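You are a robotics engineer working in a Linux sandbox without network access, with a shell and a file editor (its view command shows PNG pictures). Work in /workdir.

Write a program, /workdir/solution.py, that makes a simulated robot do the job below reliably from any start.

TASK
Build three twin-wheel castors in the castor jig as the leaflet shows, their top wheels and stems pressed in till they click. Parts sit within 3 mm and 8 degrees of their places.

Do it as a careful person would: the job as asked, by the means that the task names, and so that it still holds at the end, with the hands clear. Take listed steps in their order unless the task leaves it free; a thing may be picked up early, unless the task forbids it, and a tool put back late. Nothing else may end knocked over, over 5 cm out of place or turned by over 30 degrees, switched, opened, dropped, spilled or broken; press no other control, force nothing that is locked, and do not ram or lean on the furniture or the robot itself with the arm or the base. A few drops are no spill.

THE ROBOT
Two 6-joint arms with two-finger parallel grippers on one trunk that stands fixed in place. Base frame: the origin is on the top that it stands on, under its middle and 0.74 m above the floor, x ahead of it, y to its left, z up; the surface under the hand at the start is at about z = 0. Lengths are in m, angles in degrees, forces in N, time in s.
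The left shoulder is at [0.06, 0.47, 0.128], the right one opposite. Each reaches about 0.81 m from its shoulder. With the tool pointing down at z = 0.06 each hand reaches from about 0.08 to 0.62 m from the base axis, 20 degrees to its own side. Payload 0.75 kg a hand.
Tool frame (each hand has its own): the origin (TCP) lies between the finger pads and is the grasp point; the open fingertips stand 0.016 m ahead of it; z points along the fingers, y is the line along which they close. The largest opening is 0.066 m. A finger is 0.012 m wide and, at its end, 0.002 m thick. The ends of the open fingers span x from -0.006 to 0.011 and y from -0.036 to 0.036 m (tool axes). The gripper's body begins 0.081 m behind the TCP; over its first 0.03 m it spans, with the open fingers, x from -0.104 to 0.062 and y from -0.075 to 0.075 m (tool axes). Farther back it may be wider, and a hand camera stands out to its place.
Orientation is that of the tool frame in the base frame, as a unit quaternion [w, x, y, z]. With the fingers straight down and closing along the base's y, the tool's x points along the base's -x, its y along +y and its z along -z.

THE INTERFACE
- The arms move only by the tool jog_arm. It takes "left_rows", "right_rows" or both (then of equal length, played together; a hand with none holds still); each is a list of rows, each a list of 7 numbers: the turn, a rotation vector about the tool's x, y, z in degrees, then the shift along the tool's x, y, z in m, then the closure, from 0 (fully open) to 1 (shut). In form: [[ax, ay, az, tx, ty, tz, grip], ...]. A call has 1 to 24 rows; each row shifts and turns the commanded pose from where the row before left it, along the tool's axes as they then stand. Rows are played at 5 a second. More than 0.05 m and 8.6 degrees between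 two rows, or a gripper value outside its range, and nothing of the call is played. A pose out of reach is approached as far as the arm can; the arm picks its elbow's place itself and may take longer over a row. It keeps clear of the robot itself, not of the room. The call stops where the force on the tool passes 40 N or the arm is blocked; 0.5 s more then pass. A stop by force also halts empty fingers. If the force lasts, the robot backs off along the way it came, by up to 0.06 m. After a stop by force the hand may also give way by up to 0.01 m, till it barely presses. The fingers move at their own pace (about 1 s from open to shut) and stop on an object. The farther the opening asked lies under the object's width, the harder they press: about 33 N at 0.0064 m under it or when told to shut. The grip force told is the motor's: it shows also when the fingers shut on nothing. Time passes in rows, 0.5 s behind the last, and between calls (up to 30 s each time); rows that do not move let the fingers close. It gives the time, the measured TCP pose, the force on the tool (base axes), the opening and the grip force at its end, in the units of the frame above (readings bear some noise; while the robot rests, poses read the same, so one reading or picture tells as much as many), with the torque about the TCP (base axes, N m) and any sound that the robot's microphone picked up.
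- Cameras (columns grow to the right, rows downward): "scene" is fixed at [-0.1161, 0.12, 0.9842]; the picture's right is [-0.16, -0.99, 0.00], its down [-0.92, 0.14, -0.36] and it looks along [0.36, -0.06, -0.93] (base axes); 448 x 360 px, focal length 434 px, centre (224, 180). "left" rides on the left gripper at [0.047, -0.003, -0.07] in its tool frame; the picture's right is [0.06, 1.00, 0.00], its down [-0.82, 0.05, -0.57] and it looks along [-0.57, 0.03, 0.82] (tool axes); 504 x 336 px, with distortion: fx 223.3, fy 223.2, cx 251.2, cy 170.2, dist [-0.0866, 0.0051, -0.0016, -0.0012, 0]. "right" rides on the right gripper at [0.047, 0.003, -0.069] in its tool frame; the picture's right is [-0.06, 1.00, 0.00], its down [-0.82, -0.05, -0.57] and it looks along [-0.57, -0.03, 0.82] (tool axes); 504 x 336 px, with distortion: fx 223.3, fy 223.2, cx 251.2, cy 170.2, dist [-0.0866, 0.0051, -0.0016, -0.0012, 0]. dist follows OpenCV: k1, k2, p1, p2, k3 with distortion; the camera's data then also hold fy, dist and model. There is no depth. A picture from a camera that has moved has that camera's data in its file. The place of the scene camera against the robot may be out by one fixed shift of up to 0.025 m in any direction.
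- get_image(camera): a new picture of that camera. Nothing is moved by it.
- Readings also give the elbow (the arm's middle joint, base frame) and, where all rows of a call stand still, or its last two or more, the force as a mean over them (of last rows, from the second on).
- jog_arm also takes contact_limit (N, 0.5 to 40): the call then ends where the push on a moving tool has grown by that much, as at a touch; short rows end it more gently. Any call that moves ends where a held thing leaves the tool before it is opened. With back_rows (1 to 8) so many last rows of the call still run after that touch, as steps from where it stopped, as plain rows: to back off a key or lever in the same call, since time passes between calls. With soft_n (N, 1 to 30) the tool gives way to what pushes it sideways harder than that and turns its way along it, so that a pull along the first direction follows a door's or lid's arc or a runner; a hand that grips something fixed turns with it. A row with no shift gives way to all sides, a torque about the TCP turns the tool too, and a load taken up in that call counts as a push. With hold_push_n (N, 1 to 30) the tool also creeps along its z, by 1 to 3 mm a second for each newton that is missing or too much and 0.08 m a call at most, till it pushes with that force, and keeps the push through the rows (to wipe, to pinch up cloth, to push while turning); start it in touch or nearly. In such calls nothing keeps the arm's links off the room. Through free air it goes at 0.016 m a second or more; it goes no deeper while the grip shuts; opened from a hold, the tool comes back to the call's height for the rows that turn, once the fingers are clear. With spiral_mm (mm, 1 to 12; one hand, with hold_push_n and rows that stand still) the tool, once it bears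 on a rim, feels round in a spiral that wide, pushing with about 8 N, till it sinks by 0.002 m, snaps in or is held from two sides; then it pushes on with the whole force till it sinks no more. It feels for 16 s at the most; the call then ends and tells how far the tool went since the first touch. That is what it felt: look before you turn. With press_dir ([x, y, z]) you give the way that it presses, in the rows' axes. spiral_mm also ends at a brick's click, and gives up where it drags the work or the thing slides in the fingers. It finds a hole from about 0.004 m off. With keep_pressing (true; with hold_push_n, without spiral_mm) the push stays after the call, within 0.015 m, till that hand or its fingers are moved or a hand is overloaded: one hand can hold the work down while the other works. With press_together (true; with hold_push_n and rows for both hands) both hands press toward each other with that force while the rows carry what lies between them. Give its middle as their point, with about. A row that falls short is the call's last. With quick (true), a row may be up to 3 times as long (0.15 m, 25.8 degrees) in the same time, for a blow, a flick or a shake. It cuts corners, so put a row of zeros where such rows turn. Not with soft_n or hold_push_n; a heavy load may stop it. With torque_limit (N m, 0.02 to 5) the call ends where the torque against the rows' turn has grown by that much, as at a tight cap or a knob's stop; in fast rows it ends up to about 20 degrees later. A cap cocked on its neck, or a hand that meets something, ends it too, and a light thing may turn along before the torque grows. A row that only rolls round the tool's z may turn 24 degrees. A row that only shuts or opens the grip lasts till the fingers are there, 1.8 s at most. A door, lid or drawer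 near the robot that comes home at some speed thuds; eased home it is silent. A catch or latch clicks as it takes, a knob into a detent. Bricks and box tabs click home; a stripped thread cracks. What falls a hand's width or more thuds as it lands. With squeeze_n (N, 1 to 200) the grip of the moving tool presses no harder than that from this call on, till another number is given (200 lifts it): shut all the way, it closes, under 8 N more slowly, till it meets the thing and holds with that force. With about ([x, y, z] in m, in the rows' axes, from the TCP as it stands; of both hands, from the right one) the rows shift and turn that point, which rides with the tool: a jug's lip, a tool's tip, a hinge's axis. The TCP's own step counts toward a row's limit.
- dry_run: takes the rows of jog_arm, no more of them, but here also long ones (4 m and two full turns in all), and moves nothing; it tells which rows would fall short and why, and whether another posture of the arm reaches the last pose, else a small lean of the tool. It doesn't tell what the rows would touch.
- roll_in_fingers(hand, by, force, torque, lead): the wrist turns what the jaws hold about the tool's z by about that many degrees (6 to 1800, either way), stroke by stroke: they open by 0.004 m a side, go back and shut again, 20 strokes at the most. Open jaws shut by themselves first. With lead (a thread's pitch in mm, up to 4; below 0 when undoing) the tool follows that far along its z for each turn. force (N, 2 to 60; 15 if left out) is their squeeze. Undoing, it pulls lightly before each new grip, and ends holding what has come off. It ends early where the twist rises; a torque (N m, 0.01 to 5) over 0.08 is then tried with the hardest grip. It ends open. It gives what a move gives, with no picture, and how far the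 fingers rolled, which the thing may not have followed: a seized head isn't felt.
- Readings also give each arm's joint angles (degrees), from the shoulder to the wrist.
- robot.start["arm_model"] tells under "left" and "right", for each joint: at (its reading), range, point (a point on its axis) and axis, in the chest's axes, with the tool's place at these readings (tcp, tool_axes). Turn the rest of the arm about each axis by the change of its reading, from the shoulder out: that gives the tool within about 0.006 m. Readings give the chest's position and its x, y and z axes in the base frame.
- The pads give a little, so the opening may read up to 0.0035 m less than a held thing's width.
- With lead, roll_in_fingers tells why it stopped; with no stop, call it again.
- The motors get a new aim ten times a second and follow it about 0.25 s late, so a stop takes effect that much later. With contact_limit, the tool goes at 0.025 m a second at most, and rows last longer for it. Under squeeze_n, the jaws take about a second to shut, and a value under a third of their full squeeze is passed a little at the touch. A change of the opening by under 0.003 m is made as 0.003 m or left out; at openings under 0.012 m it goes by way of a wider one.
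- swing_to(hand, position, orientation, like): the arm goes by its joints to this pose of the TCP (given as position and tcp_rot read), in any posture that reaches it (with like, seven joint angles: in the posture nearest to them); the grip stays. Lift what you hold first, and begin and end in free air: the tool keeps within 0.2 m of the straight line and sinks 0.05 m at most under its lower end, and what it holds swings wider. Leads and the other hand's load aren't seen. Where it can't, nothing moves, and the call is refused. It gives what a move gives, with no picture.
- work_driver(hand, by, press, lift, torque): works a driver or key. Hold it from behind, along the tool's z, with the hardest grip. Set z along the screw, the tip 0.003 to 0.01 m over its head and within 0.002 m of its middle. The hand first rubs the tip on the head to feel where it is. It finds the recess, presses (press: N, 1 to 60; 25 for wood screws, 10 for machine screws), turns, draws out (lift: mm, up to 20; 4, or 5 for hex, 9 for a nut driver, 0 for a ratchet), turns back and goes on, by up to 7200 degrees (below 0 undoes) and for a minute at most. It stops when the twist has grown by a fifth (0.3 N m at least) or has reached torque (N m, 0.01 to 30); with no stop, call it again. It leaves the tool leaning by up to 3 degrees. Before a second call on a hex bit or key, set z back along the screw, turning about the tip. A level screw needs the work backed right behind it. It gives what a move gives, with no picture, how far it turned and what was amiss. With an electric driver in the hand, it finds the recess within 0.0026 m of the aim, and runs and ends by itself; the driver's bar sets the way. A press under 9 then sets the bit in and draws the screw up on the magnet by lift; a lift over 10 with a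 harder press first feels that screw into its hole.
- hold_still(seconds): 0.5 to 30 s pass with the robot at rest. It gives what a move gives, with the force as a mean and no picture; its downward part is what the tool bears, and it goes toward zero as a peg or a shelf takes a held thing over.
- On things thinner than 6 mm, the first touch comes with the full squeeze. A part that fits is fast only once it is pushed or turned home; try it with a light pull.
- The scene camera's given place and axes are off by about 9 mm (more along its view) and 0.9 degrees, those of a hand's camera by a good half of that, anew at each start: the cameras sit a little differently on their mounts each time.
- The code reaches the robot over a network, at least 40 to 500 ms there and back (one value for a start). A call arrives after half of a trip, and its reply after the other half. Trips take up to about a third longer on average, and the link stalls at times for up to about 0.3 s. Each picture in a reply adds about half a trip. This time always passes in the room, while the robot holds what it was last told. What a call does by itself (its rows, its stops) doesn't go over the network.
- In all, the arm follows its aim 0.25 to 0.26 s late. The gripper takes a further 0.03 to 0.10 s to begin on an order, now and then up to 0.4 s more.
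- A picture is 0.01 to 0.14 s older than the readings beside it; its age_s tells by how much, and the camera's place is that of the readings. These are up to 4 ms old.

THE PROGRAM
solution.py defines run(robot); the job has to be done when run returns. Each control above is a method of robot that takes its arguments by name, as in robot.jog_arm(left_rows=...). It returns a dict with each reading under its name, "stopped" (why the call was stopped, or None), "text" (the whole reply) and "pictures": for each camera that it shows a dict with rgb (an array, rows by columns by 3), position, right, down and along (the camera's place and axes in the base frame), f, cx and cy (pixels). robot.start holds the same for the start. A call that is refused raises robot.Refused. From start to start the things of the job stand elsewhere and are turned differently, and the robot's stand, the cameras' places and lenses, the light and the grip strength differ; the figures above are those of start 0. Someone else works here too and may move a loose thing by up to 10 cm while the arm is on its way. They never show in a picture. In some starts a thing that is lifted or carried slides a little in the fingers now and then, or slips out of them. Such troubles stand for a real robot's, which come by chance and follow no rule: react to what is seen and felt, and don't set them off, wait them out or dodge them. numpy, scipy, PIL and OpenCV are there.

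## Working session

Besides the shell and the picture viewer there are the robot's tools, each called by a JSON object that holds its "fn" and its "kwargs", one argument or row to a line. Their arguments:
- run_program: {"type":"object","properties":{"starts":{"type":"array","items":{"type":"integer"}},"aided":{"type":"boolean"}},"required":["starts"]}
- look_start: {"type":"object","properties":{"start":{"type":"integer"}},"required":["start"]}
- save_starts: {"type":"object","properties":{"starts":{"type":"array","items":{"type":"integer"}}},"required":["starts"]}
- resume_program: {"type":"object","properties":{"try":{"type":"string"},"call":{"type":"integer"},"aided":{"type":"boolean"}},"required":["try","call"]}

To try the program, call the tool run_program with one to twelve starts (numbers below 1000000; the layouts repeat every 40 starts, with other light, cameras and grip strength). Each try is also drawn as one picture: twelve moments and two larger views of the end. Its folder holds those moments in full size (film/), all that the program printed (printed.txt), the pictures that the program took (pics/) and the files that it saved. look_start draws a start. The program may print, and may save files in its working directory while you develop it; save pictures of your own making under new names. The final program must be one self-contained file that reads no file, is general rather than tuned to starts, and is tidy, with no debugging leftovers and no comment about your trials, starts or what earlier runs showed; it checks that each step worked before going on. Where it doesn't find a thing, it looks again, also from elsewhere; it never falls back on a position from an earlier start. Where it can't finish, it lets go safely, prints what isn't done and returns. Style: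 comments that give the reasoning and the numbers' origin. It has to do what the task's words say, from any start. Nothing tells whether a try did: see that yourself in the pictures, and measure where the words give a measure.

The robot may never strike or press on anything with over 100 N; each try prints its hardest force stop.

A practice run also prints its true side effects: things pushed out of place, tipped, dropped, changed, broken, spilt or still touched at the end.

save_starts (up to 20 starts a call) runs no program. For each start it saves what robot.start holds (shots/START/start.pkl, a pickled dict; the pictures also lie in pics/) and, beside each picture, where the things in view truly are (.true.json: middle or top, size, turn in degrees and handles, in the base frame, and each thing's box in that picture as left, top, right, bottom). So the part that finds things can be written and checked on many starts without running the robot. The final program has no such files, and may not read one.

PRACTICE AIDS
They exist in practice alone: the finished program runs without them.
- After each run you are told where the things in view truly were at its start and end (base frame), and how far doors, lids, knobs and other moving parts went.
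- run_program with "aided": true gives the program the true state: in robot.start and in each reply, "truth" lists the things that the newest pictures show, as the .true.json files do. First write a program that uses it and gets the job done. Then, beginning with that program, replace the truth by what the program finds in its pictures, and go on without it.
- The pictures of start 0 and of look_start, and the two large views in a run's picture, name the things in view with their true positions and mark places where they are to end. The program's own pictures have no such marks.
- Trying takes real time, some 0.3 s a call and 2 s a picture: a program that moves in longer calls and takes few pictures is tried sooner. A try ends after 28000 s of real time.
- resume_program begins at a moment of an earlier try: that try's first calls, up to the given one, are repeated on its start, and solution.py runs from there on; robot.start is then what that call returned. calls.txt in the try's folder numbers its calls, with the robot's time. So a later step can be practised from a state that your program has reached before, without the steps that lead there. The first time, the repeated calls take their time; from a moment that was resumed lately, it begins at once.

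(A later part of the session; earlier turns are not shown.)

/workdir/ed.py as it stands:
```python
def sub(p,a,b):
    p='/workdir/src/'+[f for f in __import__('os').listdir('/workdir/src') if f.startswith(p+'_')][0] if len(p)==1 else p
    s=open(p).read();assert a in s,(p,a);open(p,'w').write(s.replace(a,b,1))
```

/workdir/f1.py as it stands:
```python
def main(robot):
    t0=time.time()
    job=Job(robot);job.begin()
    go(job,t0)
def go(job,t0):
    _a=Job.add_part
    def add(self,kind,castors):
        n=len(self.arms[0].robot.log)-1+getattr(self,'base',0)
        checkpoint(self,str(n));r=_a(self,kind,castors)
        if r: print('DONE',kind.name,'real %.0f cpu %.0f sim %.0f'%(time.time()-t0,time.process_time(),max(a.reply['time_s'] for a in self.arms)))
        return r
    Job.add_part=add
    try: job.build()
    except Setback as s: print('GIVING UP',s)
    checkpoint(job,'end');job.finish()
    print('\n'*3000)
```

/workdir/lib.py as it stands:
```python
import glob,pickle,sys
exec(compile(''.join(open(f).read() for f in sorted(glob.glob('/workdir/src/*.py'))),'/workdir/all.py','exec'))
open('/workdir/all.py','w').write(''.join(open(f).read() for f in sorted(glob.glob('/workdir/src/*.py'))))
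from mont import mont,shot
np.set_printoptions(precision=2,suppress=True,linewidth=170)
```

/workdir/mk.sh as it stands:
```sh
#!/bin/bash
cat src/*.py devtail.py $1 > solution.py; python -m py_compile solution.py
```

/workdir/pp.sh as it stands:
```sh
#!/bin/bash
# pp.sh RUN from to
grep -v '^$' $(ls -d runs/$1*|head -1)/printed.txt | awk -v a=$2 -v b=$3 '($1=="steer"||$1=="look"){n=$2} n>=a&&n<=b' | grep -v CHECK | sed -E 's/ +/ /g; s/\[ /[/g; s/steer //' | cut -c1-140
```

```bash
cd /workdir && cat src/j_*.py; cat devtail.py r1.py
```

```text
# ---------------------------------------------------------------------------------------------
# The job
# ---------------------------------------------------------------------------------------------

# Fingertip x and y, and the camera's yaw and lean, for the left hand; the right one mirrors them. The fingers
# leave a strip of 0.18 m in view, and these strips cover what the arms reach. The yaws tell the wrist's errors.
SURVEY = [(.21, .10, 0, 0), (.25, .12, -90, 0), (.30, .15, -180, 0), (.25, .40, 0, 0), (.36, .28, 0, 0),
          (.13, .22, -180, 10), (.38, .03, 0, 5), (.42, .33, 0, 18)]
HOVER_HEIGHT = .055  # above any loose part


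class Seat:
    """A part's place on the part that carries it, the way it comes from, how far out (mm) it first
    meets that part, and how far out it needs pressing."""

    def __init__(self, carrier, place, way, entry, free_till=0, patience=3):
        self.carrier, self.place, self.way, self.patience = carrier, place, way, patience
        self.entry, self.free_till = entry * MM, free_till * MM


SEATS = {  # in the leaflet's order
    AXLE_WHEEL: Seat(JIG, pose(Z * PLATE_TOP), Z, 6.5),
    BUSH: Seat(AXLE_WHEEL, pose(Z * 14.8 * MM), Z, 27),
    YOKE: Seat(AXLE_WHEEL, pose(Z * 14.8 * MM), Z, 16.5),
    SNAP_WHEEL: Seat(AXLE_WHEEL, pose(Z * 31.6 * MM), Z, 10.5, 1.2),
    STEM: Seat(YOKE, pose(np.array([-40.5, 18, 8]) * MM, IN_RACK[:3, :3]), -X, 18, 5.5, patience=1),
}
MOST_SETBACKS = 8  # in a row, with no part fitted in between


class Castor:
    """A nest and what has been built in it. `parts` also has a stem that lies in its socket unpressed."""

    def __init__(self, name, jig, offset):
        self.name, self.offset, self.parts, self.done = name, offset, {JIG: jig}, set()

    def local(self, kind):
        return shifted(SEATS[kind].place, Y * self.offset * (kind is AXLE_WHEEL))

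    def goal(self, kind):
        return self.parts[SEATS[kind].carrier].pose() @ self.local(kind)

    def ideal(self, kind):
        """The part's pose if all that carries it stood in the middle of its play."""
        return self.parts[JIG].pose() if kind is JIG else self.ideal(SEATS[kind].carrier) @ self.local(kind)

    def way(self, kind):
        return self.parts[SEATS[kind].carrier].pose()[:3, :3] @ SEATS[kind].way

    def nearby(self, kind):
        """What the fingers have to come close to in fitting a part."""
        return [thing for thing in self.parts.values() if thing.kind is not JIG or kind is STEM]


def sagging_stem(gap):
    """How an unpressed stem lies on its yoke: tail down, as far as the socket's 1.5 mm of play lets it."""
    inside = SEATS[STEM].entry - gap
    pivot = pose(Z * (STEM.height - inside / 2))
    return shifted(SEATS[STEM].place, -X * gap) @ pivot @ pose(rotation=turn(-Y * 1.5 * MM / inside)) @ inverse(pivot)


def tolerance(kind, aside, along, way=Z):
    """How closely a hand is steered (mm). The turn of a round part about its axis hardly matters."""
    way = abs(way).round()
    return spread(aside + (along - aside) * way, 1 + 3 * way * (kind.symmetric and (kind is not STEM or way[0] != 0)))


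class Insertion:
    """The last stretch of a held part's way. `goal` gives the part's pose at its end as it is now believed to be."""

    def __init__(self, arm, goal, way, spin):
        self.arm, self.thing, self.goal, self.way, self.spin = arm, arm.held, goal, way, spin
        self.aside = np.zeros(3)

    def tool(self, gap):
        return shifted(grasp_of(self.thing).on(self.goal(), self.spin), self.way * gap + self.aside)

    def nose(self):
        """The point of the part that enters first, in the tool's axes."""
        return apply(self.thing.local.value, Z * self.thing.kind.height * (self.thing.kind is STEM))

    def offset(self):
        return -self.arm.error(self.tool(0), self.nose())[:3]

    def gap(self):
        return self.offset() @ self.way

    def line_up(self, gap):
        self.arm.settle(self.tool(gap), tolerance(self.thing.kind, .8, 1.5, self.way), self.nose())

    def step_to(self, gap, push):
        self.arm.steer(self.tool(gap), tolerance(self.thing.kind, .5, 1, self.way), self.nose(), push)

    def slide(self, end, patience=3):
        """Moves the part in by steps till its gap is `end` or it sticks under a light push."""
        stalls = 0
        for _ in range(16):
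            before = self.gap()
            self.step_to(before - np.clip(before - end + 1.5 * MM, 2 * MM, 5.5 * MM), -self.way * 1.5 * stalls)
            stalls = stalls + 1 if before - self.gap() < MM else 0
            if self.gap() < end + (1.8 if stalls else .5) * MM or stalls > patience:
                break

    def enter(self, seat):
        """A part that bears on a rim doesn't slide sideways in so soft an arm. So it is drawn back for each
        new aim: twice straight at the place, then all round it."""
        across = unit(np.cross(self.way, Y))
        for spoke in [0 * X] * 2 + list(Shape.spokes(5)):
            self.aside = 1.3 * MM * (spoke[0] * across + spoke[1] * Y)
            self.line_up(seat.entry + 3 * MM)
            self.slide(seat.free_till, seat.patience)
            if self.gap() < .4 * seat.entry:
                self.aside = np.zeros(3)
                return True
            self.arm.relax()
            self.arm.move(self.tool(seat.entry + 4 * MM), step=5 * MM)
            self.arm.look()
        return False

    def press(self, pushes):
        """Pushes harder by steps till the click is heard."""
        self.arm.heard = ""
        for push in pushes:
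            self.step_to(self.gap() - MM, push)
            if "snap" in self.arm.heard or "click" in self.arm.heard:
                return True
            if self.arm.reply["stopped"]:
                break
        return False


class Job:
    def __init__(self, robot):
        self.world = World()
        self.arms = [Arm(robot, side, self.world) for side in ("left", "right")]
        self.planner = Planner(self.world, self.arms)
        self.castors = []

    def begin(self):
        for arm in self.arms:
            arm.swing(pose([*(.75 * arm.reading[:2, 3] + .25 * arm.shoulder[:2]), SURVEY_HEIGHT + .02], DOWN))
            arm.move(self.parking(arm))
        self.world.calibrate([sighting for arm in self.arms for sighting in self.sight_jig(arm)])
        for arm in self.arms[::-1]:
            for view in SURVEY[3:]:
                if any(len(self.world.loose(kind)) < 3 for kind in GRASPS):
                    self.survey(arm, view)
        self.castors = [Castor(name, self.world.jig, offset) for name, offset in zip(("left", "middle", "right"), NESTS)]

    def build(self):
        setbacks = 0
        while self.missing():
            kind = self.missing()[0][0]
            try:
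                setbacks *= not self.add_part(kind, [castor for other, castor in self.missing() if other is kind])
            except Setback as setback:
                print(f"Setback: {setback}.")
                setbacks += 1
                if setbacks > MOST_SETBACKS:
                    raise

    def missing(self):
        return [(kind, castor) for kind in SEATS for castor in self.castors if kind not in castor.done]

    def finish(self):
        for arm in self.arms:
            self.park(arm)
        for kind, castor in self.missing():
            print(f"Not done: the {kind.name} of the {castor.name} castor.")

    # -- getting about and looking

    @staticmethod
    def parking(arm):
        return hand_pose([.26, .5 * arm.sign, SURVEY_HEIGHT])

    def park(self, arm):
        if np.linalg.norm((arm.tool() - self.parking(arm))[:3, 3]) > .05:
            arm.move(*self.planner.route(arm, self.parking(arm)))

    def travel(self, arm, target):
        self.park(self.arms[arm is self.arms[0]])
        arm.move(*self.planner.route(arm, target))

    def survey(self, arm, view):
        x, y, yaw, lean = view
        arm.closure = 0
        self.travel(arm, hand_pose([x, y * arm.sign, SURVEY_HEIGHT], yaw * arm.sign * DEG, lean * DEG))
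        return arm.look()

    def sight_jig(self, arm):
        sightings = []
        for view in SURVEY:
            if len(sightings) < 3:
                look = self.survey(arm, view)
                fit = look.find_jig()
                sightings += [(look, fit)] if fit else []
        if not sightings:
            raise Setback(f"the {arm.side} hand's camera does not find the jig")
        return sightings

    def search(self, kind, count):
        """Looks till so many loose parts are known: where parts have gone missing, then all over the table."""
        views = [view for place in self.world.lost_at[::-1] for view in self.planner.views_round(place)]
        self.world.lost_at = []
        for arm, view in views + list(itertools.product(self.arms, SURVEY)):
            if len(self.world.loose(kind)) < count:
                self.survey(arm, view)
        if not self.world.loose(kind):
            raise Setback(f"no {kind.name} is to be found")

    # -- handling parts

    def add_part(self, kind, castors):
        """The next step towards a part of this kind in one of these castors. True if one is now fitted."""
        holder = next((arm for arm in self.arms if arm.held), None)
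        unpressed = [castor for castor in castors if kind in castor.parts]
        if unpressed:
            self.press_stem(unpressed[0])
            return True
        if holder is None:
            self.search(kind, len(castors))
            thing, self.bound_for, arm, grasp = self.planner.choose(kind, castors)
            self.pick(arm, thing, grasp)
            return False
        castor = self.bound_for
        spin = self.planner.spin_to_fit(holder, castor)
        if spin is None:
            self.set_down(holder, castor)
            return False
        self.fit(holder, castor, spin)
        return kind in castor.done

    def pick(self, arm, thing, grasp):
        kind = thing.kind
        chosen = self.planner.best_spin(arm, grasp, thing.pose(), [thing])[1]

        def tool(raised=0):
            return shifted(grasp.on(thing.pose(), chosen), Z * raised)

        def look(must_measure):
            seen = arm.look()
            if must_measure and thing not in seen.measured:
                self.world.lose(thing)
                seen.discover()
            if thing not in self.world.loose(kind):
                raise Setback(f"the {kind.name} is not where it was")

        hover = HOVER_HEIGHT - apply(tool(), TIPS)[2]
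        arm.closure = 1 - grasp.opening / FULL_OPENING
        self.travel(arm, tool(hover))
        look(must_measure=True)
        if (self.planner.clearance([tool(), tool(.015)], grasp.opening, [thing]) < 0 or not arm.reaches(tool())
                or (abs(arm.error(tool(hover), TIPS)) > spread(20, 20)).any()):
            raise Setback(f"the {kind.name} has to be taken another way")
        over = apply(thing.pose(), kind.corners)[:, 2].max() + 3 * MM - apply(tool(), TIPS)[2]
        arm.move(tool(over), step=.01)
        arm.settle(tool(over), tolerance(kind, 1.5, 4))
        if over > .017:
            arm.move(tool(4 * MM), step=6 * MM)
        arm.settle(tool(), tolerance(kind, 2, 3))
        look(must_measure=False)
        arm.settle(tool(), tolerance(kind, .6 if kind is STEM else 1, 1))
        self.shut_on(arm, thing, grasp, chosen)
        arm.look()  # against this picture a later slide in the fingers shows
        arm.move(shifted(arm.tool(), Z * .025), step=8 * MM)

    def shut_on(self, arm, thing, grasp, spin):
        arm.set_opening(0)
        if not -4.5 * MM < arm.opening - grasp.width < 1.5 * MM:  # the pads give by up to 3.5 mm
            arm.set_opening(grasp.opening)
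            raise Setback(f"the fingers have not closed well on the {thing.kind.name}")
        self.world.hand_to(thing, arm, covariance_of(spread(.7, 1.5)))
        self.world.square_in_fingers(thing, inverse(grasp.on(pose(), spin)))
        arm.held, thing.grasp = thing, grasp

    def fit(self, arm, castor, spin):
        kind, seat = arm.held.kind, SEATS[arm.held.kind]
        insertion = Insertion(arm, lambda: castor.goal(kind), castor.way(kind), spin)
        clear = SEATS[BUSH if kind is YOKE else kind].entry + 10 * MM
        self.travel(arm, insertion.tool(clear))
        arm.look()
        if kind is YOKE:  # it passes the pin with 3 mm to spare before it meets the bush
            arm.settle(insertion.tool(clear - 8 * MM), tolerance(kind, 1.5, 3), insertion.nose())
        # Push fits take 24 N at the most.
        if not insertion.enter(seat) or kind is SNAP_WHEEL and not insertion.press(np.outer(range(4, 33, 4), -Z)):
            arm.relax()
            arm.move(insertion.tool(clear), step=5 * MM)
            raise Setback(f"the {kind.name} has not gone in")
        if kind is STEM:
            self.leave(arm, castor, sagging_stem(insertion.gap()))
        else:
            castor.done.add(kind)
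            self.leave(arm, castor, castor.local(kind))

    def press_stem(self, castor):
        """Fingers on the collar meet the yoke before the stem is home, so it is pressed by its shank.

        The nearer arm does it: the other's waist would give way farther than the robot allows.
        """
        stem = castor.parts[STEM]
        arm = min(self.arms, key=lambda arm: abs(stem.middle() - arm.shoulder)[1] + .1 * abs(stem.middle() - arm.tool()[:3, 3])[1])

        def tool(raised=0):
            return shifted(BY_SHANK.on(stem.pose(), 0), Z * raised)

        arm.closure = 1 - BY_SHANK.opening / FULL_OPENING
        self.travel(arm, tool(.025))
        arm.look()
        arm.settle(tool(.013), tolerance(STEM, 1.5, 3))
        arm.settle(tool(), tolerance(STEM, .8, 1.2, X))
        arm.look()
        self.shut_on(arm, stem, BY_SHANK, 0)
        # It is steered by the jig, not by the yoke, since its collar has to pass between the jig's posts.
        insertion = Insertion(arm, lambda: castor.ideal(STEM), -self.world.jig.pose()[:3, 0], 0)
        insertion.line_up(max(insertion.gap(), 3 * MM))
        # First straight, till the nose bears. A harder push would tip the castor over the nest's ring,
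        # which lies 17 mm lower and 65 mm ahead, unless it aims at that ring.
        hardest = min(28, WAIST_TORQUE / abs(stem.middle() - arm.shoulder)[1])
        if not insertion.press([*np.outer((1, 2, 4), X - .3 * Y), *np.outer(np.linspace(7, hardest, 11), X - .3 * Y - .27 * Z)]):
            self.leave(arm, castor, sagging_stem(2 * MM))
            raise Setback("the stem has not clicked")
        castor.done.add(STEM)
        gap = insertion.gap()
        insertion.step_to(gap, -3 * Z)
        insertion.line_up(gap + 2.5 * MM)  # back to the middle of the castor's play
        self.leave(arm, castor, castor.local(STEM))

    def leave(self, arm, castor, local):
        thing = castor.parts[arm.held.kind] = arm.held
        self.world.seat(thing, castor.parts[SEATS[thing.kind].carrier], local, on_table(local, .4, 1.5 * (thing.kind is YOKE)))
        self.world.belief.loosen(castor.parts[AXLE_WHEEL].local, on_table(pose(), .4, 0))
        self.let_go(arm)

    def set_down(self, arm, castor):
        frame, spin = self.planner.resting_place(arm, castor)
        insertion = Insertion(arm, lambda: frame, Z, spin)
        self.travel(arm, insertion.tool(HOVER_HEIGHT))
        arm.look()
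        arm.move(insertion.tool(6 * MM), step=.01)
        insertion.slide(0)
        self.world.seat(arm.held, None, frame, on_table(frame, 2, 3))
        self.let_go(arm)

    def let_go(self, arm):
        thing, arm.held = arm.held, None
        arm.relax()
        arm.set_opening(min(FULL_OPENING, arm.opening + 13 * MM))
        arm.move(shifted(arm.tool(), Z * .04), step=.01)
        return thing in arm.look().measured


def run(robot):
    job = Job(robot)
    try:
        job.begin()
        job.build()
    except (Setback, robot.Refused) as trouble:
        print(f"Giving up: {trouble}.")
    job.finish()


import pickle,time,copy
np.set_printoptions(precision=2,suppress=True,linewidth=170)
class Rec:
    def __init__(s,robot): s.r=robot;s.start=robot.start;s.Refused=robot.Refused;s.log=[('start',{},{k:v for k,v in robot.start.items() if k!='pictures'})]
    def __getattr__(s,name):
        if name.startswith('__'): raise AttributeError(name)
        def f(**k):
            r=getattr(s.r,name)(**k);q=dict(r)
            if q.get('pictures'): q['pictures']={c:{**p,'rgb':cv2.imencode('.png',p['rgb'])[1]} for c,p in q['pictures'].items()}
            s.log.append((name,k,q));return r
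        return f
    def __getstate__(s): return {}
    def __setstate__(s,d): pass
def run(robot):
    rec=Rec(robot)
    try: main(rec)
    except Exception:
        import traceback;print(traceback.format_exc(),'\n'*3000)
    finally: pickle.dump(rec.log,open('log.pkl','wb'))
import io,zlib
def _glob(): 
    g={k:v for k,v in globals().items() if isinstance(v,Kind) or (isinstance(v,type) and v.__module__==Kind.__module__)}
    for k,v in list(g.items()):
        if isinstance(v,Kind): g[k+'.shape']=v.shape
    return g
def dumps(o):
    ids={id(v):k for k,v in _glob().items()};f=io.BytesIO()
    class P(pickle.Pickler):
        def persistent_id(s,x): return ids.get(id(x))
    P(f).dump(o);return zlib.compress(f.getvalue(),1)
def loads(b):
    g=_glob()
    class U(pickle.Unpickler):
        def persistent_load(s,k): return g[k]
    return U(io.BytesIO(zlib.decompress(b))).load()
def checkpoint(job,name):
    n=len(job.arms[0].robot.log)-1;open('ck_%s.bin'%name,'wb').write(dumps(job));print('CHECKPOINT',name,'call',n+getattr(job,'base',0))
def restore(robot,path,call=0):
    job=loads(open(path,'rb').read());job.base=call
    for a in job.arms: a.robot=robot
    return job
_look=Arm.look
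def look(self,*a,**k):
    n=len(self.robot.log);open('look_%04d.bin'%n,'wb').write(dumps(self));lk=_look(self,*a,**k);lk.n=n;return lk
Arm.look=look
def mm(T1,T2): return change_between(T1,T2)/spread(1,1)

_st=Arm.steer
def steer(self,target,tol,point,push=np.zeros(3)):
    r=_st(self,target,tol,point,push)
    if VERBOSE: print('    steer',len(self.robot.log)-1,(-self.error(target,point)/spread(1,1)).round(1),''.join(str(i) for i in range(6) if r[i]!=0),'push',round(np.linalg.norm(push)),self.reply[self.side+'_wrist_force'],'z %.1f x %.1f'%(apply(self.tool(),point)[2]/MM,apply(self.tool(),point)[0]/MM),self.reply.get('heard',''))
    return r
Arm.steer=steer;VERBOSE=True
_look2=Arm.look
def look2(self,*a,**k):
    L=self.held.local.value.copy() if self.held else None
    lk=_look2(self,*a,**k)
    print('  look',lk.n,self.side,' '.join(t.kind.name[:2]+('*' if t.carrier else '') for t in lk.measured),('held %s %.1f'%((np.r_[(self.held.local.value-L)[:3,3],turn_vector(self.held.local.value[:3,:3]@L[:3,:3].T)]/spread(1,1)).round(1),self.opening/MM)) if self.held else '')
    return lk
Arm.look=look2
_ch=Planner.choose
def choose(self,kind,castors):
    t0=time.process_time();p=_ch(self,kind,castors);print('== plan',kind.name,p[0].pose()[:2,3]/MM,p[1].name,p[2].side,GRASPS[kind].index(p[3]) if p[3] in GRASPS[kind] else '?','%.1fs'%(time.process_time()-t0),'call',len(p[2].robot.log));return p
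Planner.choose=choose

_sl=Insertion.slide
def slide(self,*a):
    _sl(self,*a)
    if self.gap()>.4*SEATS[self.thing.kind].entry: print('miss%.0f'%(self.gap()/MM))
Insertion.slide=slide
def main(robot):
    job=restore(robot,'/workdir/runs/RUN/ck_CALL.bin',CALL)
    go(job,time.time())
```

```bash
cd /workdir && cat t7.py && python - <<'E'
from ed import sub
sub('f',"[[-150, -170, 20, -70, 22, -160], [150, -13, 150, 70, 120, 160]]","[[-150, -170, 33, -70, 22, -160], [150, -13, 158, 70, 120, 160]]")
E
./mk.sh f1.py; nproc; time (seq 0 39 | xargs -P 8 -n 5 python t7.py) | sort -n | cut -c1-250
```

```text
from lib import *
from lay import truth
import time,os
K={'axle wheel':AXLE_WHEEL,'brass bush':BUSH,'castor yoke':YOKE,'snap wheel':SNAP_WHEEL,'castor stem':STEM,'leaflet':LEAFLET}
class R: pass
def make(n):
    r=R();r.start=pickle.load(open(f'shots/{n}/start.pkl','rb'));job=Job(r);w=job.world;T=truth(n)
    st=[t['centre'] for t in T if t['name']=='castor stem']
    if len(st)<3: return None
    x,y=np.mean(st,0)[:2]+[.068,.26]
    w.jig=w.add(JIG,pose([x,y,0]),np.eye(6)*1e-8)
    for t in T:
        k=K[t['name']];f=pose(rotation=turn(Z*(t['yaw']+90)*DEG))@(k.rests[0] if k.rests else pose())
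        f=shifted(f,(t['centre']-apply(f,k.middle))*[1,1,0]);w.add(k,f,np.eye(6)*1e-8)
    w.paleness[:]=-1;g=TABLE_GRID
    w.paleness[(abs(g[...,0]-x+.068)<.025)&(abs(g[...,1]-y+.26)<.085)]=1
    job.castors=[Castor(name,w.jig,o) for name,o in zip('LMR',NESTS)]
    for a in job.arms: a.joints=a.joints_for(job.parking(a))
    return job
if __name__=='__main__':
  for n in map(int,sys.argv[1:]):
    job=make(n)
    if not job: print(n,'no stems');continue
    out=[];t0=time.time();w=job.world;P=job.planner
    for kind in SEATS:
        s=''
        for it in range(8):
            cs=[c for c in job.castors if kind not in c.parts]
            if not cs or not w.loose(kind): break
            try:
                thing,c,arm,grasp=P.choose(kind,cs)
                cost,spin=P.best_spin(arm,grasp,thing.pose(),[thing]);arm.joints=arm.joints_for(grasp.on(thing.pose(),spin));w.hand_to(thing,arm,0);arm.held=thing;thing.grasp=grasp
                lean=lambda:round(np.arccos(min(1,-arm.tool()[2,2]))/DEG)
                s+=' '+arm.side[0]+('x' if abs(grasp.width-.0404)<1e-5 else '')+(str(lean()) if lean() else '')+('!' if cost>3 else '')
                spin=P.spin_to_fit(arm,c)
                if spin is None:
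                    f,spin=P.resting_place(arm,c);w.seat(thing,None,f,0);s+='>T'
                else:
                    arm.joints=arm.joints_for(grasp_of(thing).on(c.goal(kind),spin))
                    w.seat(thing,c.parts[SEATS[kind].carrier],c.local(kind),0);c.parts[kind]=thing;s+='>'+c.name+(str(lean()) if kind is STEM and lean() else '')
                arm.held=None
            except Setback as e: s+=' FAIL '+str(e);arm.held=None;break
        for c in job.castors:
            if kind not in c.parts:
                t=w.add(kind,pose(),np.eye(6)*0);w.seat(t,c.parts[SEATS[kind].carrier],c.local(kind),0);c.parts[kind]=t;s+=' ?'
        out.append(s)
    print(n,(w.jig.pose()[:2,3]/MM).round(),'|'.join(out[2:3] if os.environ.get('Y') else out),'%.0fs'%(time.time()-t0),flush=True)
2
0 [305.  -1.]  l>L r>R l>M| l>L r>R l>M| l>L lx>M lx18>R| r>R r>M r18>L| r12>R8 r8>M4 r12>L24 33s
1 [255.  50.]  l>M l>L l>R| l>L ? ?| l>M l>R l>L| r>R r10>M l10>L| r12>R4 r12>M8 r12>L28 27s
2 [ 305. -101.]  l>L r10>R l25>M| ? ? ?| l>L lx>T r>M l>T r>R| r>R r>L r>M| r4>R8 r8>M8 r8>L4 27s
3 [305.  -1.]  l>M r18>R l12>L| l>L l>M ?| l>L l>M l>T r>R| r>R l>L r>M| r12>R8 r8>M4 r12>L24 27s
4 [305.  99.]  l>R l>M l>L| l>R l>L ?| l>L l>M l10>R| r>R r18>M l18>L| r12>R4 l20>L8 r8>M28 24s
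5 [305.  -1.]  l>M r10>R l22>L| l>L l>M ?| l>L l>M lx18>R| r>R r>M r18>L| r12>R8 r8>M4 r12>L24 27s
6 [255. -50.]  l>L r10>R l10>M| l>L l10>M ?| l>L l10>M lx>T r>R| r>R r>M r>L| r4>M4 r12>L8 r16>R8 33s
7 [255. -50.]  l>L r>R l10>M| l>L r>R r>M| l>L l10>M lx>T r>R| r>R r>M r>L| r4>M4 r12>L8 r16>R8 46s
8 [255. -50.]  r>R l>L r12>M| l10>M l12>L r25>R| l>L l10>M lx>T r>R| r>R r>M r>L| r4>M4 r12>L8 r16>R8 34s
9 [205.  -0.]  l>L l>M l10>R| r>M l>L ?| l>L l>M lx10>R| r>M r>R l>L| r12>M4 r4>R4 r12>L16 19s
10 [305.  -1.]  l>L l>M l18>R| l>L r>R ?| l>M lx12>L lx18>R| r>M l10>L r12>R| r12>R8 r8>M4 r12>L24 30s
11 [305. 100.]  l>M l10>R l12>L| l>M l>R l>L| l>L l>M lx>R| r>R r18>M r>T l>L| r8>R4 l20>L8 r12>M28 35s
12 [255. -50.]  l>L l10>M r18>R| l>L r>R r>M| l>L l10>M lx>T r>R| r>R l>L r>M| r4>M4 r12>L8 r16>R8 38s
13 [305.  -1.]  l>L l>M r18>R| l>L l>M ?| l>L l>M lx18>R| r>R r>M l10>L| r12>R8 r8>M4 r12>L24 23s
14 [255. 100.]  l>M l>R l>L| l>R l>M l12>L| l>L l>M l>R| r>R l>L r18>M| r12>R4 l20>L12 r12>M20 30s
15 [305.  -1.]  l>M l12>L l18>R| l>L l>M r>R| l>M l>L lx>T r>R| r>M r>R r18>L| r12>R8 r8>M4 r12>L24 36s
16 [305.  -1.]  l>L l>M l18>R| l>L l>M ?| l>L l>M l10>T r>R| r>R r>M r18>L| r12>R8 r8>M4 r12>L24 32s
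17 [305.  -1.]  r>R l>L l>M| l>L l>M r12>R| l>L l>M lx22>T r>R| r>R l>L r>M| r12>R8 r8>M4 r12>L24 43s
18 [ 305. -101.]  r>R l>L r10>M| r>R l>L r32!>M| l>L lx>T r>R lx18>M| r>M r>L r>R| r4>R8 r8>M8 r8>L4 31s
19 [305.  -1.]  l>M l>L r10>R| l>L l>M l18>R| l>L l>M lx18>R| r>M r>R l>L| r12>R8 r8>M4 r12>L24 18s
20 [305.  49.]  l10>R l12>L l12>M| l>M l>L r>R| l>L l>M l10>R| r>R l>L r10>M| r12>R4 r12>M12 r8>L28 40s
21 [ 305. -101.]  r>R l>L l25>M| l>L r>R r12>M| l>L rx10>R lx18>M| r>L r>R r>M| r4>R8 r8>M8 r8>L4 40s
22 [ 305. -101.]  l>L r18>M r18>R| r12!>M ? ?| l>L l>T r>M l>T r>R| r>M r10>L r12>R| r4>R8 r8>M8 r8>L4 31s
23 [ 305. -101.]  l>L l25>M l>T r>R| r>R r>M l>L| l>L rx18>R lx18>M| r>M r>R r>L| r4>R8 r8>M8 r8>L4 30s
24 [255.  50.]  l>L r>R l>M| l>L l>R l12!>M| l>M l>L l12>R| l>L r>R r10>M| r12>R4 r12>M8 r12>L28 18s
25 [305. -51.]  l>L r>R l10>M| l>L r>R l10>M| l>L lx10>M rx25>R| r>M r>R r10>L| r8>R8 r8>M4 r12>L12 32s
26 [305.  -1.]  l>L l>M r>R| r>R r>M l12>L| l>L l>M lx18>R| r>R r>M l18>L| r12>R8 r8>M4 r12>L24 35s
27 [305.  -1.]  r>R l>M l12>L| l>L r>R l>M| l>L l>M lx18>R| r>R r>M r18>L| r12>R8 r8>M4 r12>L24 33s
28 [ 305. -101.]  l>L l25>M l>T r>R| r>M l>L r>R| l>L lx18>M l>T r>R| r>L r>R r>M| r4>R8 r8>M8 r8>L4 29s
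29 [305. -51.]  l>L r>M r>R| l10>M l>L ?| l>L l18>M lx>T r>R| r>M r>R r10>L| r8>R8 r8>M4 r12>L12 23s
30 no stems
31 [ 305. -101.]  r>R l>L l25>M| l>L r18>M r18>R| l>L l>T r>R lx18>M| r>L r>M r>R| r4>R8 r8>M8 r8>L4 33s
32 [305.  49.]  l>M l>L l10>R| l>L l>M l10>R| l>L l>M l10>R| r>R l>L r10>M| r12>R4 r12>M12 r8>L28 33s
33 [305. -51.]  l>L l10>M r25>R| l>L l18>M r25>R| l>L lx10>M l>T r>R| r>M r>R l>L| r8>R8 r8>M4 r12>L12 30s
34 [ 305. -100.]  l>L r10>M r18>R| r>R l>L ?| l>L lx>T r>M l18>T r>R| r>M r>L r12>R| r4>R8 r8>M8 r8>L4 30s
35 [ 305. -101.]  r>R l>L r10>M| r>R l>L l25>M| l>L rx25>M lx>T r>R| r>M r>L r>R| r4>R8 r8>M8 r8>L4 37s
36 [305.  99.]  l>M l>R l>L| l>L l>R ?| l>M l>L l25>R| l>L r>R r18>M| r12>R4 l20>L8 r8>M28 26s
37 [ 305. -101.]  r>R r>M l>L| l>L r>R r10>M| l>L r18>R lx18>M| r>M r>L r22>R| r4>R8 r8>M8 r8>L4 30s
38 [305. -51.]  l>L r10>R l10>M| l>L ? ?| l>L lx10>M l>T r>R| r>R r>M r10>L| r8>R8 r8>M4 r12>L12 26s
39 [ 305. -101.]  r>R r>M l12>L| r>R r10>M l10>L| l>L lx>T r>R lx18>M| r>M r>R r>L| r4>R8 r8>M8 r8>L4 31s
real	2m42.148s
user	5m20.129s
sys	0m0.675s
```

```bash
cd /workdir && grep -v '^$' runs/024_start14/printed.txt | grep -n "plan stem" ; grep -v '^$' runs/024_start14/printed.txt | sed -n '/plan stem/,$p' | sed -E 's/ +/ /g; s/\[ /[/g; s/steer //' | cut -c1-125 | head -75; cat tsl.py
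```

```text
276:== plan stem [ 166.77 -109.45] left left 0 0.2s call 355
281:== plan stem [ 166.77 -115.5 ] left left 0 0.2s call 361
286:== plan stem [ 167.64 -114.65] left left 0 0.2s call 367
291:== plan stem [ 166.97 -111.5 ] left left 0 0.2s call 373
334:== plan stem [ 164.21 -156.55] right right 0 0.1s call 427
385:== plan stem [ 165.17 -206.37] middle right 0 0.1s call 489
== plan stem [166.77 -109.45] left left 0 0.2s call 355
 look 357 left ji le st st 
Setback: the stem is not where it was.
CHECKPOINT 357 call 357
 look 360 right ji le to* to* to* st st 
== plan stem [166.77 -115.5 ] left left 0 0.2s call 361
 look 363 left le st st 
Setback: the stem is not where it was.
CHECKPOINT 363 call 363
 look 366 right ji le to* to* to* st st 
== plan stem [167.64 -114.65] left left 0 0.2s call 367
 look 369 left le st st 
Setback: the stem is not where it was.
CHECKPOINT 369 call 369
 look 372 right ji le to* to* to* st st 
== plan stem [166.97 -111.5 ] left left 0 0.2s call 373
 look 375 left ji le st st st 
 378 [1.7 -1.5 0.8 -0.2 -0.1 0.2] 134 push 0 [-3.6, 14.5, 0.6] z 13.6 x 166.6 
 look 379 left le st st st 
 380 [-0.5 -0.4 0.9 0.2 0.4 0.4] 34 push 0 [-2.2, 7.3, -0.2] z 13.7 x 164.4 
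 look 382 left le st st st* held [0. -0. -0.2 -0. -0.4 0.2] 14.2
CHECKPOINT 383 call 383
 look 385 left ji le to* yo* st* held [-0. -0. -0. 0. -0.1 -0.1] 14.2
 386 [0.6 -0.4 0.6 -1.6 0. -0.2] 0345 push 0 [1.3, -3.7, -1.6] z 35.4 x 214.6 
 387 [0.4 2.4 -0.6 -1.5 -0.5 0.3] 0134 push 0 [-2.5, 4.3, 1.6] z 34.2 x 220.6 
 388 [-3.7 1.4 -0.3 0.9 0.4 -0.3] 01234 push 0 [-8.3, 9.4, 2.4] z 34.5 x 222.1 
 389 [-5.1 0.3 -0.7 0.7 0.4 -0.3] 034 push 0 [-7.8, 4.8, 4.3] z 34.1 x 222.4 
 390 [-5.4 0.1 -0.6 0.7 0.4 -0.6] 012345 push 1 [-9.3, 4.7, -2.0] z 34.2 x 222.5 
miss12
 look 393 left ji le to* yo* st* held [0.1 -0. -0.1 -0. -0.1 0.1] 14.5
 394 [0.1 1. -0.6 -0. -0.1 0.9] 34 push 0 [2.2, 0.4, -2.9] z 34.2 x 214.3 
 395 [-0.2 0.6 -0.4 0.2 -0.4 0.2] 034 push 0 [0.1, 3.2, -2.6] z 34.4 x 213.9 
 396 [0.5 0.1 0.4 -1.1 -0.3 0.1] 0345 push 0 [-0.3, -2.5, -2.9] z 35.2 x 219.9 
 397 [0.4 -0.1 0. -1.9 -0.2 0.1] 01345 push 0 [-3.9, 2.8, 2.1] z 34.8 x 225.8 
 398 [-0.6 -0.2 0.3 -0.7 0.1 -0.4] 01234 push 0 [-6.1, 5.7, -1.2] z 35.1 x 230.5 
 look 402 left ji le to* yo* 
CHECKPOINT 402 call 402
 look 404 left ji le to* yo* 
 405 [0. 0.1 0.8 0.2 -0.1 -0.8] 1234 push 0 [-0.4, -0.7, 4.2] z 41.8 x 200.5 
 406 [0.5 1.3 -0.2 1.6 0.4 0.4] 1345 push 0 [-0.8, 0.1, 2.6] z 27.8 x 201.0 
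 407 [-0.4 0.5 -0.9 1.4 0.6 0.6] 34 push 0 [0.4, -0.7, 2.3] z 27.1 x 200.1 
 408 [-0.6 -0.3 0.7 1.1 0.6 0.6] 134 push 0 [1.9, -6.5, -2.2] z 28.7 x 199.9 
 look 409 left ji le to* yo* st* 
 411 [0.7 -2.8 2.9 -2.7 -0.4 -0.2] 02345 push 0 [-2.5, 1.9, -4.1] z 37.5 x 231.2 
 412 [1.1 -0.3 0.3 -1.6 -0.2 -0.6] 134 push 0 [-4.0, 6.5, -0.6] z 34.9 x 231.5 
 413 [1.8 -1.3 0.3 -0.3 -0.2 0.1] 012345 push 1 [-2.7, 7.3, -1.0] z 34.9 x 234.4 
 414 [0. -1.1 0.5 -0. -0.1 -0.2] 012345 push 2 [-8.3, 7.0, 1.1] z 35.1 x 235.5 
 415 [-1. -1.1 0.6 -0. -0.1 -0.2] 012345 push 4 [-10.1, 6.5, 1.3] z 35.2 x 235.6 
 416 [-1.1 -1.5 0.2 -0.3 0. -0.6] 012345 push 8 [-12.3, 7.3, 7.3] z 34.8 x 235.6 
 417 [-1.2 -1.5 -0.4 -0.1 -0. -0.5] 012345 push 10 [-14.0, 5.9, 7.0] z 34.2 x 235.5 
 418 [-0.5 -1.3 -0.2 -0. -0.1 -0.2] 012345 push 12 [-13.2, 6.9, 1.1] z 34.4 x 236.0 
 419 [0.7 -2.5 0. -0.4 -0.4 -0.3] 012345 push 14 [-16.0, 6.1, 6.0] z 34.6 x 237.8 snap
 420 [-1.8 -0. -2.1 -0. 0.1 -0.1] 012345 push 3 [-0.5, -1.0, 4.4] z 32.5 x 236.2 
 421 [0.3 1.5 -1.2 -0.1 0.2 0.1] 134 push 0 [2.7, -6.4, -3.0] z 33.4 x 235.8 
 422 [0.4 0.4 -0.5 -0.5 0.2 0.2] 134 push 0 [1.4, -4.5, -5.8] z 34.1 x 235.9 
 look 426 left ji le to* yo* 
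DONE stem real 565 cpu 67 sim 713
CHECKPOINT 426 call 426
== plan stem [164.21 -156.55] right right 0 0.1s call 427
 look 429 right ji st st 
 432 [0.9 0.5 0.7 -0.2 0.2 -0.2] 134 push 0 [-1.0, -2.0, 2.4] z 13.4 x 166.7 
 look 433 right ji le st st 
 434 [-0.9 -0.1 0.4 -0.3 0.8 -0.4] 34 push 0 [-1.6, -2.2, 1.8] z 13.1 x 165.4 
 435 [0.7 0.2 0.1 -0.3 0.4 -0.3] 34 push 0 [1.1, 0.0, 2.4] z 12.8 x 167.0 
 436 [-1.1 -0.7 -0.3 -0.4 0.9 -0.6] 34 push 0 [-1.9, -1.0, 2.3] z 12.5 x 165.2 
 437 [0.7 0.6 -0.6 -0.2 0.3 -0.3] 34 push 0 [0.9, -0.1, 1.5] z 12.1 x 167.1 
 438 [0.7 0.7 -0.7 -0.1 0.3 -0.3] 34 push 0 [0.6, 2.5, 2.1] z 12.0 x 167.0 
 439 [0.1 -0.7 -0.3 -0.4 0.4 -0.3] 134 push 0 [3.7, 4.7, -5.2] z 12.5 x 166.4 
 look 441 right st* st held [0.2 -0. -0. -0. -0.2 0.4] 14.5
CHECKPOINT 442 call 442
 look 444 right ji le to* yo* st* held [0. -0. -0.1 -0. -0. 0.3] 14.5
 445 [0.8 -0.1 0.9 0.1 -0.6 -0.6] 0134 push 0 [-0.4, -0.8, -4.4] z 35.9 x 203.7 
 446 [0.8 0.9 2.1 0.3 -0.5 -0.8] 134 push 0 [-3.3, -9.1, 1.6] z 37.1 x 203.7 
 447 [0.2 0.5 1.1 0.1 -0.4 -0.7] 0134 push 0 [-2.3, -9.2, 0.3] z 36.1 x 203.1 
 448 [0.1 0.5 0.9 -0. -0.4 -0.7] 0134 push 0 [-1.6, -9.5, 1.0] z 35.9 x 203.0 
# height of the held part against the TCP, per pick: shows true slides
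from lib import *
for d in sorted(glob.glob(f'runs/{sys.argv[1]}*')):
    log=pickle.load(open(d+'/log.pkl','rb'));last=None
    for n,(name,k,r) in enumerate(log):
        if name!='jog_arm': continue
        s='left' if 'left_rows' in k else 'right';w,*v=r[s+'_tcp_rot'];T=pose(r[s+'_position'],Rotation.from_quat([*v,w]).as_matrix())
        if r['stopped'] or r.get('heard') not in(None,'','snap'): print(d,n,r['stopped'],r.get('heard'))
        if k[s+'_rows'][-1][6]<1 or not r.get('truth'): last=None;continue
        t=min(r['truth'],key=lambda t:np.linalg.norm(t['centre']-apply(T,TIPS)+Z*0)+(1 if last and t['name']!=last[0] else 0));p=apply(inverse(T),t['centre'])/MM
        if last and t['name']==last[0] and (abs(p[2]-last[1][2])>3.2 or abs(r[s+'_grip_width']-last[3])>.0012): print(d,n,t['name'],len(k[s+'_rows']),last[1].round(),'->',p.round(),'tilt',last[2],t['tilt'],'w',last[3],r[s+'_grip_width'])
        last=t['name'],p,t['tilt'],r[s+'_grip_width']
```

```bash
cd /workdir && ./pp.sh 024_start14 449 470 | cut -c1-110; cat ts.py | head -20; python ts.py 024_start14 448 456 yoke | cut -c1-200
```

```text
 449 [-0. 0.6 0.8 -0. -0.4 -0.7] 0134 push 0 [0.8, -2.5, 2.0] z 35.8 x 202.9 
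 450 [-0.1 1.3 0.7 0.2 -0.5 -0.6] 134 push 0 [-0.4, -2.2, 3.4] z 35.7 x 202.8 
 451 [-0.2 -1.4 -1.1 -0.1 0.2 -0.1] 01345 push 0 [-3.9, -10.8, 0.2] z 33.9 x 208.0 
 452 [-2.8 1.3 0.4 0.7 -0.3 0.2] 0134 push 0 [1.4, 9.3, -4.7] z 35.4 x 210.7 
 453 [-0.7 -0.4 0.3 0.5 -0.5 -0.2] 0134 push 0 [-4.0, -11.8, 1.1] z 35.3 x 215.4 
 454 [0. 1.1 0.7 1.3 -0.2 0.2] 01345 push 0 [-0.6, 0.7, 2.3] z 35.7 x 219.9 
 look 458 right ji le to* to* yo* yo* 
 look 461 left ji le to* yo* st* 
 462 [-0.8 1.6 0. -0.2 -0.2 -0.2] 1234 push 0 [0.3, -2.0, 3.8] z 41.5 x 188.2 
 463 [0.4 -0.1 -2.4 -0.3 -0.3 -0.4] 34 push 0 [-0.2, 1.7, 1.7] z 39.1 x 189.4 
 464 [-0.3 1.1 -1.2 0.7 -0. -0.4] 134 push 0 [-1.9, 6.8, 1.7] z 27.3 x 188.7 
 465 [0.2 0. -0.9 0.5 -0.1 -0.4] 134 push 0 [1.1, -2.1, -5.1] z 27.6 x 189.2 
 466 [0.1 0.8 -0.7 0.6 0. -0.4] 134 push 0 [-0.3, -3.1, -4.7] z 27.8 x 189.1 
 look 467 left ji le to* yo* st* 
 469 [0.7 -1.2 0.7 -1.9 -0.2 0. ] 01345 push 0 [1.2, -5.1, -5.2] z 35.3 x 219.7 
 470 [-0.3 -0.6 0.4 -1.6 0.2 -0.1] 134 push 0 [-1.8, 2.0, 3.2] z 35.0 x 218.8 
# truth of the thing nearest the tool, in the read tool frame
from lib import *
run=sys.argv[1];a,b=map(int,sys.argv[2:4]);key=sys.argv[4]
log=pickle.load(open(sorted(glob.glob(f'runs/{run}*'))[0]+'/log.pkl','rb'))
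for n in range(a,b):
    name,k,r=log[n]
    if name!='jog_arm': continue
    s='left' if 'left_rows' in k else 'right';w,*v=r[s+'_tcp_rot'];T=pose(r[s+'_position'],Rotation.from_quat([*v,w]).as_matrix())
    ts=[t for t in r.get('truth',[]) if key in t['name']]
    if not ts: continue
    t=min(ts,key=lambda t:np.linalg.norm(t['centre']-T[:3,3]))
    print(n,len(k[s+'_rows']),'w%.1f'%(r[s+'_grip_width']/MM),np.array(t['centre'])/MM,t['yaw'],t['tilt'],'in tool',(apply(inverse(T),t['centre'])/MM).round(),r.get('heard') or '',r['stopped'] or '')
448 2 w14.5 [242.  15.  35.] -90.0 90 in tool [-54. -19.   7.]  
449 2 w14.5 [242.  15.  35.] -90.0 90 in tool [-54. -19.   7.]  
450 2 w14.5 [242.  15.  35.] -90.0 90 in tool [-54. -20.   7.]  
451 2 w14.5 [243.  14.  35.] -90.0 90 in tool [-49. -18.   5.]  
452 2 w14.5 [243.  15.  35.] -92.0 90 in tool [-46. -20.   6.]  
453 2 w14.5 [243.  14.  35.] -89.0 91 in tool [-42. -20.   6.]  
454 2 w14.5 [243.  14.  35.] -91.0 91 in tool [-37. -21.   6.]  
455 2 w14.5 [243.  14.  35.] -91.0 91 in tool [-37. -21.   6.]  
```

```bash
cd /workdir && ./pp.sh 024_start14 500 535 | cut -c1-110;  python ts.py 024_start14 503 520 yoke | cut -c1-60
```

```text
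 look 501 right st* held [0.1 -0. 0.1 -0. -0. 0.4] 14.5
 look 504 right ji to* yo* st* held [0. 0. -0.1 -0.1 -0.1 0.3] 14.5
 505 [2.2 -0.7 1.6 0.2 -0.5 -0.7] 0134 push 0 [-0.5, -1.2, 3.3] z 36.5 x 211.6 
 506 [-1. -0.4 -1.9 -0. 0.1 -0.7] 0134 push 0 [-2.5, -11.3, 0.3] z 33.0 x 208.4 
 507 [-1.2 -0.7 -1.1 -0.3 -0. -0.8] 134 push 0 [1.1, 0.9, -5.6] z 33.8 x 208.2 
 508 [0.6 0.4 0.8 0.2 -0.4 -0.7] 134 push 0 [5.2, 16.1, -2.2] z 35.8 x 210.0 
 509 [-0.9 0.6 0.8 0. -0.3 -0.1] 345 push 0 [3.3, 13.8, -3.8] z 35.7 x 208.5 
 510 [-1.4 -1.3 -3.4 -0.4 -0.2 -0.3] 0134 push 0 [-4.4, -13.6, -1.1] z 31.5 x 212.6 
 511 [-4.9 0.2 -2.8 0.1 0.2 0.2] 01345 push 0 [-1.2, 2.7, -5.5] z 32.1 x 213.3 
 512 [-0.3 -0.2 1.3 0. -0.3 0.3] 012345 push 1 [-4.0, -14.6, 0.3] z 36.2 x 218.5 
 513 [0.1 0.7 2.2 0.5 -0.3 -0.3] 0134 push 0 [-4.1, -9.9, 2.8] z 37.1 x 224.1 
 514 [-2.2 1.3 2.2 0.5 -0.3 -0.3] 0134 push 0 [-2.0, -3.0, 2.3] z 37.1 x 224.1 
 look 518 right ji le to* yo* 
 look 521 left ji le to* st* st* 
 522 [0. -0.4 0.6 0.1 0.3 -0.1] 1234 push 0 [-0.1, -1.0, 3.9] z 41.5 x 193.9 
 523 [-0.8 1.5 -2.1 1.6 0.8 -0.2] 134 push 0 [-0.6, 0.6, 2.5] z 25.8 x 193.1 
 524 [0. 0.6 -1.3 1.4 0.5 -0.4] 134 push 0 [3.0, -7.3, -2.9] z 26.6 x 193.9 
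 525 [-0.1 0.8 -0.8 1.3 0.5 -0.3] 134 push 0 [1.5, -5.1, -4.3] z 27.1 x 193.9 
 526 [-0.3 -0.9 1.1 0.8 0.6 -0.3] 134 push 0 [3.2, -9.6, -2.6] z 29.0 x 193.6 
 527 [-0.4 0.5 -0.3 0.9 0.6 -0.3] 134 push 0 [0.1, 0.8, 3.5] z 27.5 x 193.5 
 look 528 left ji le to* st* 
Setback: the fingers have not closed well on the stem.
 look 532 left ji le to* st* 
 533 [-0.1 0.5 0.8 -0.3 -0. -0.3] 1234 push 0 [0.2, -0.2, 3.1] z 41.7 x 193.8 
 534 [-0.9 1.5 -0.4 1.1 0.5 -0.3] 134 push 0 [-1.0, 3.0, 2.1] z 27.5 x 193.0 
 535 [-0.3 1.6 -1.9 1.3 0.3 -0.3] 34 push 0 [-1.9, 5.3, 1.1] z 26.1 x 193.6 
503 17 w14.5 [243. 100.  35.] -91.0 90 in tool [-60. -19.   
505 2 w14.5 [243. 100.  35.] -91.0 90 in tool [-50. -18.   4
506 2 w14.5 [243. 100.  35.] -91.0 90 in tool [-53. -16.   0
507 2 w14.5 [243. 100.  35.] -91.0 90 in tool [-53. -16.   1
508 2 w14.5 [243. 100.  35.] -91.0 90 in tool [-51. -18.   3
509 2 w14.5 [243. 100.  35.] -91.0 90 in tool [-53. -19.   2
510 2 w14.5 [244. 100.  35.] -92.0 90 in tool [-49. -15.  -1
511 2 w14.5 [244. 100.  35.] -95.0 90 in tool [-48. -17.  -1
512 2 w14.5 [245. 102.  37.] -109.0 86 in tool [-44. -16.   
513 2 w14.5 [244. 105.  35.] -118.0 90 in tool [-37. -15.   
514 2 w14.5 [244. 105.  35.] -118.0 90 in tool [-37. -15.   
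515 2 w14.5 [244. 105.  35.] -118.0 90 in tool [-38. -14.   
516 3 w27.4 [244. 106.  35.] -119.0 90 in tool [-37. -13.   
517 8 w27.4 [244. 106.  35.] -119.0 90 in tool [-37. -27.  4
519 24 w27.4 [242.  16.  35.] -91.0 91 in tool [ 50. 521. 28
```

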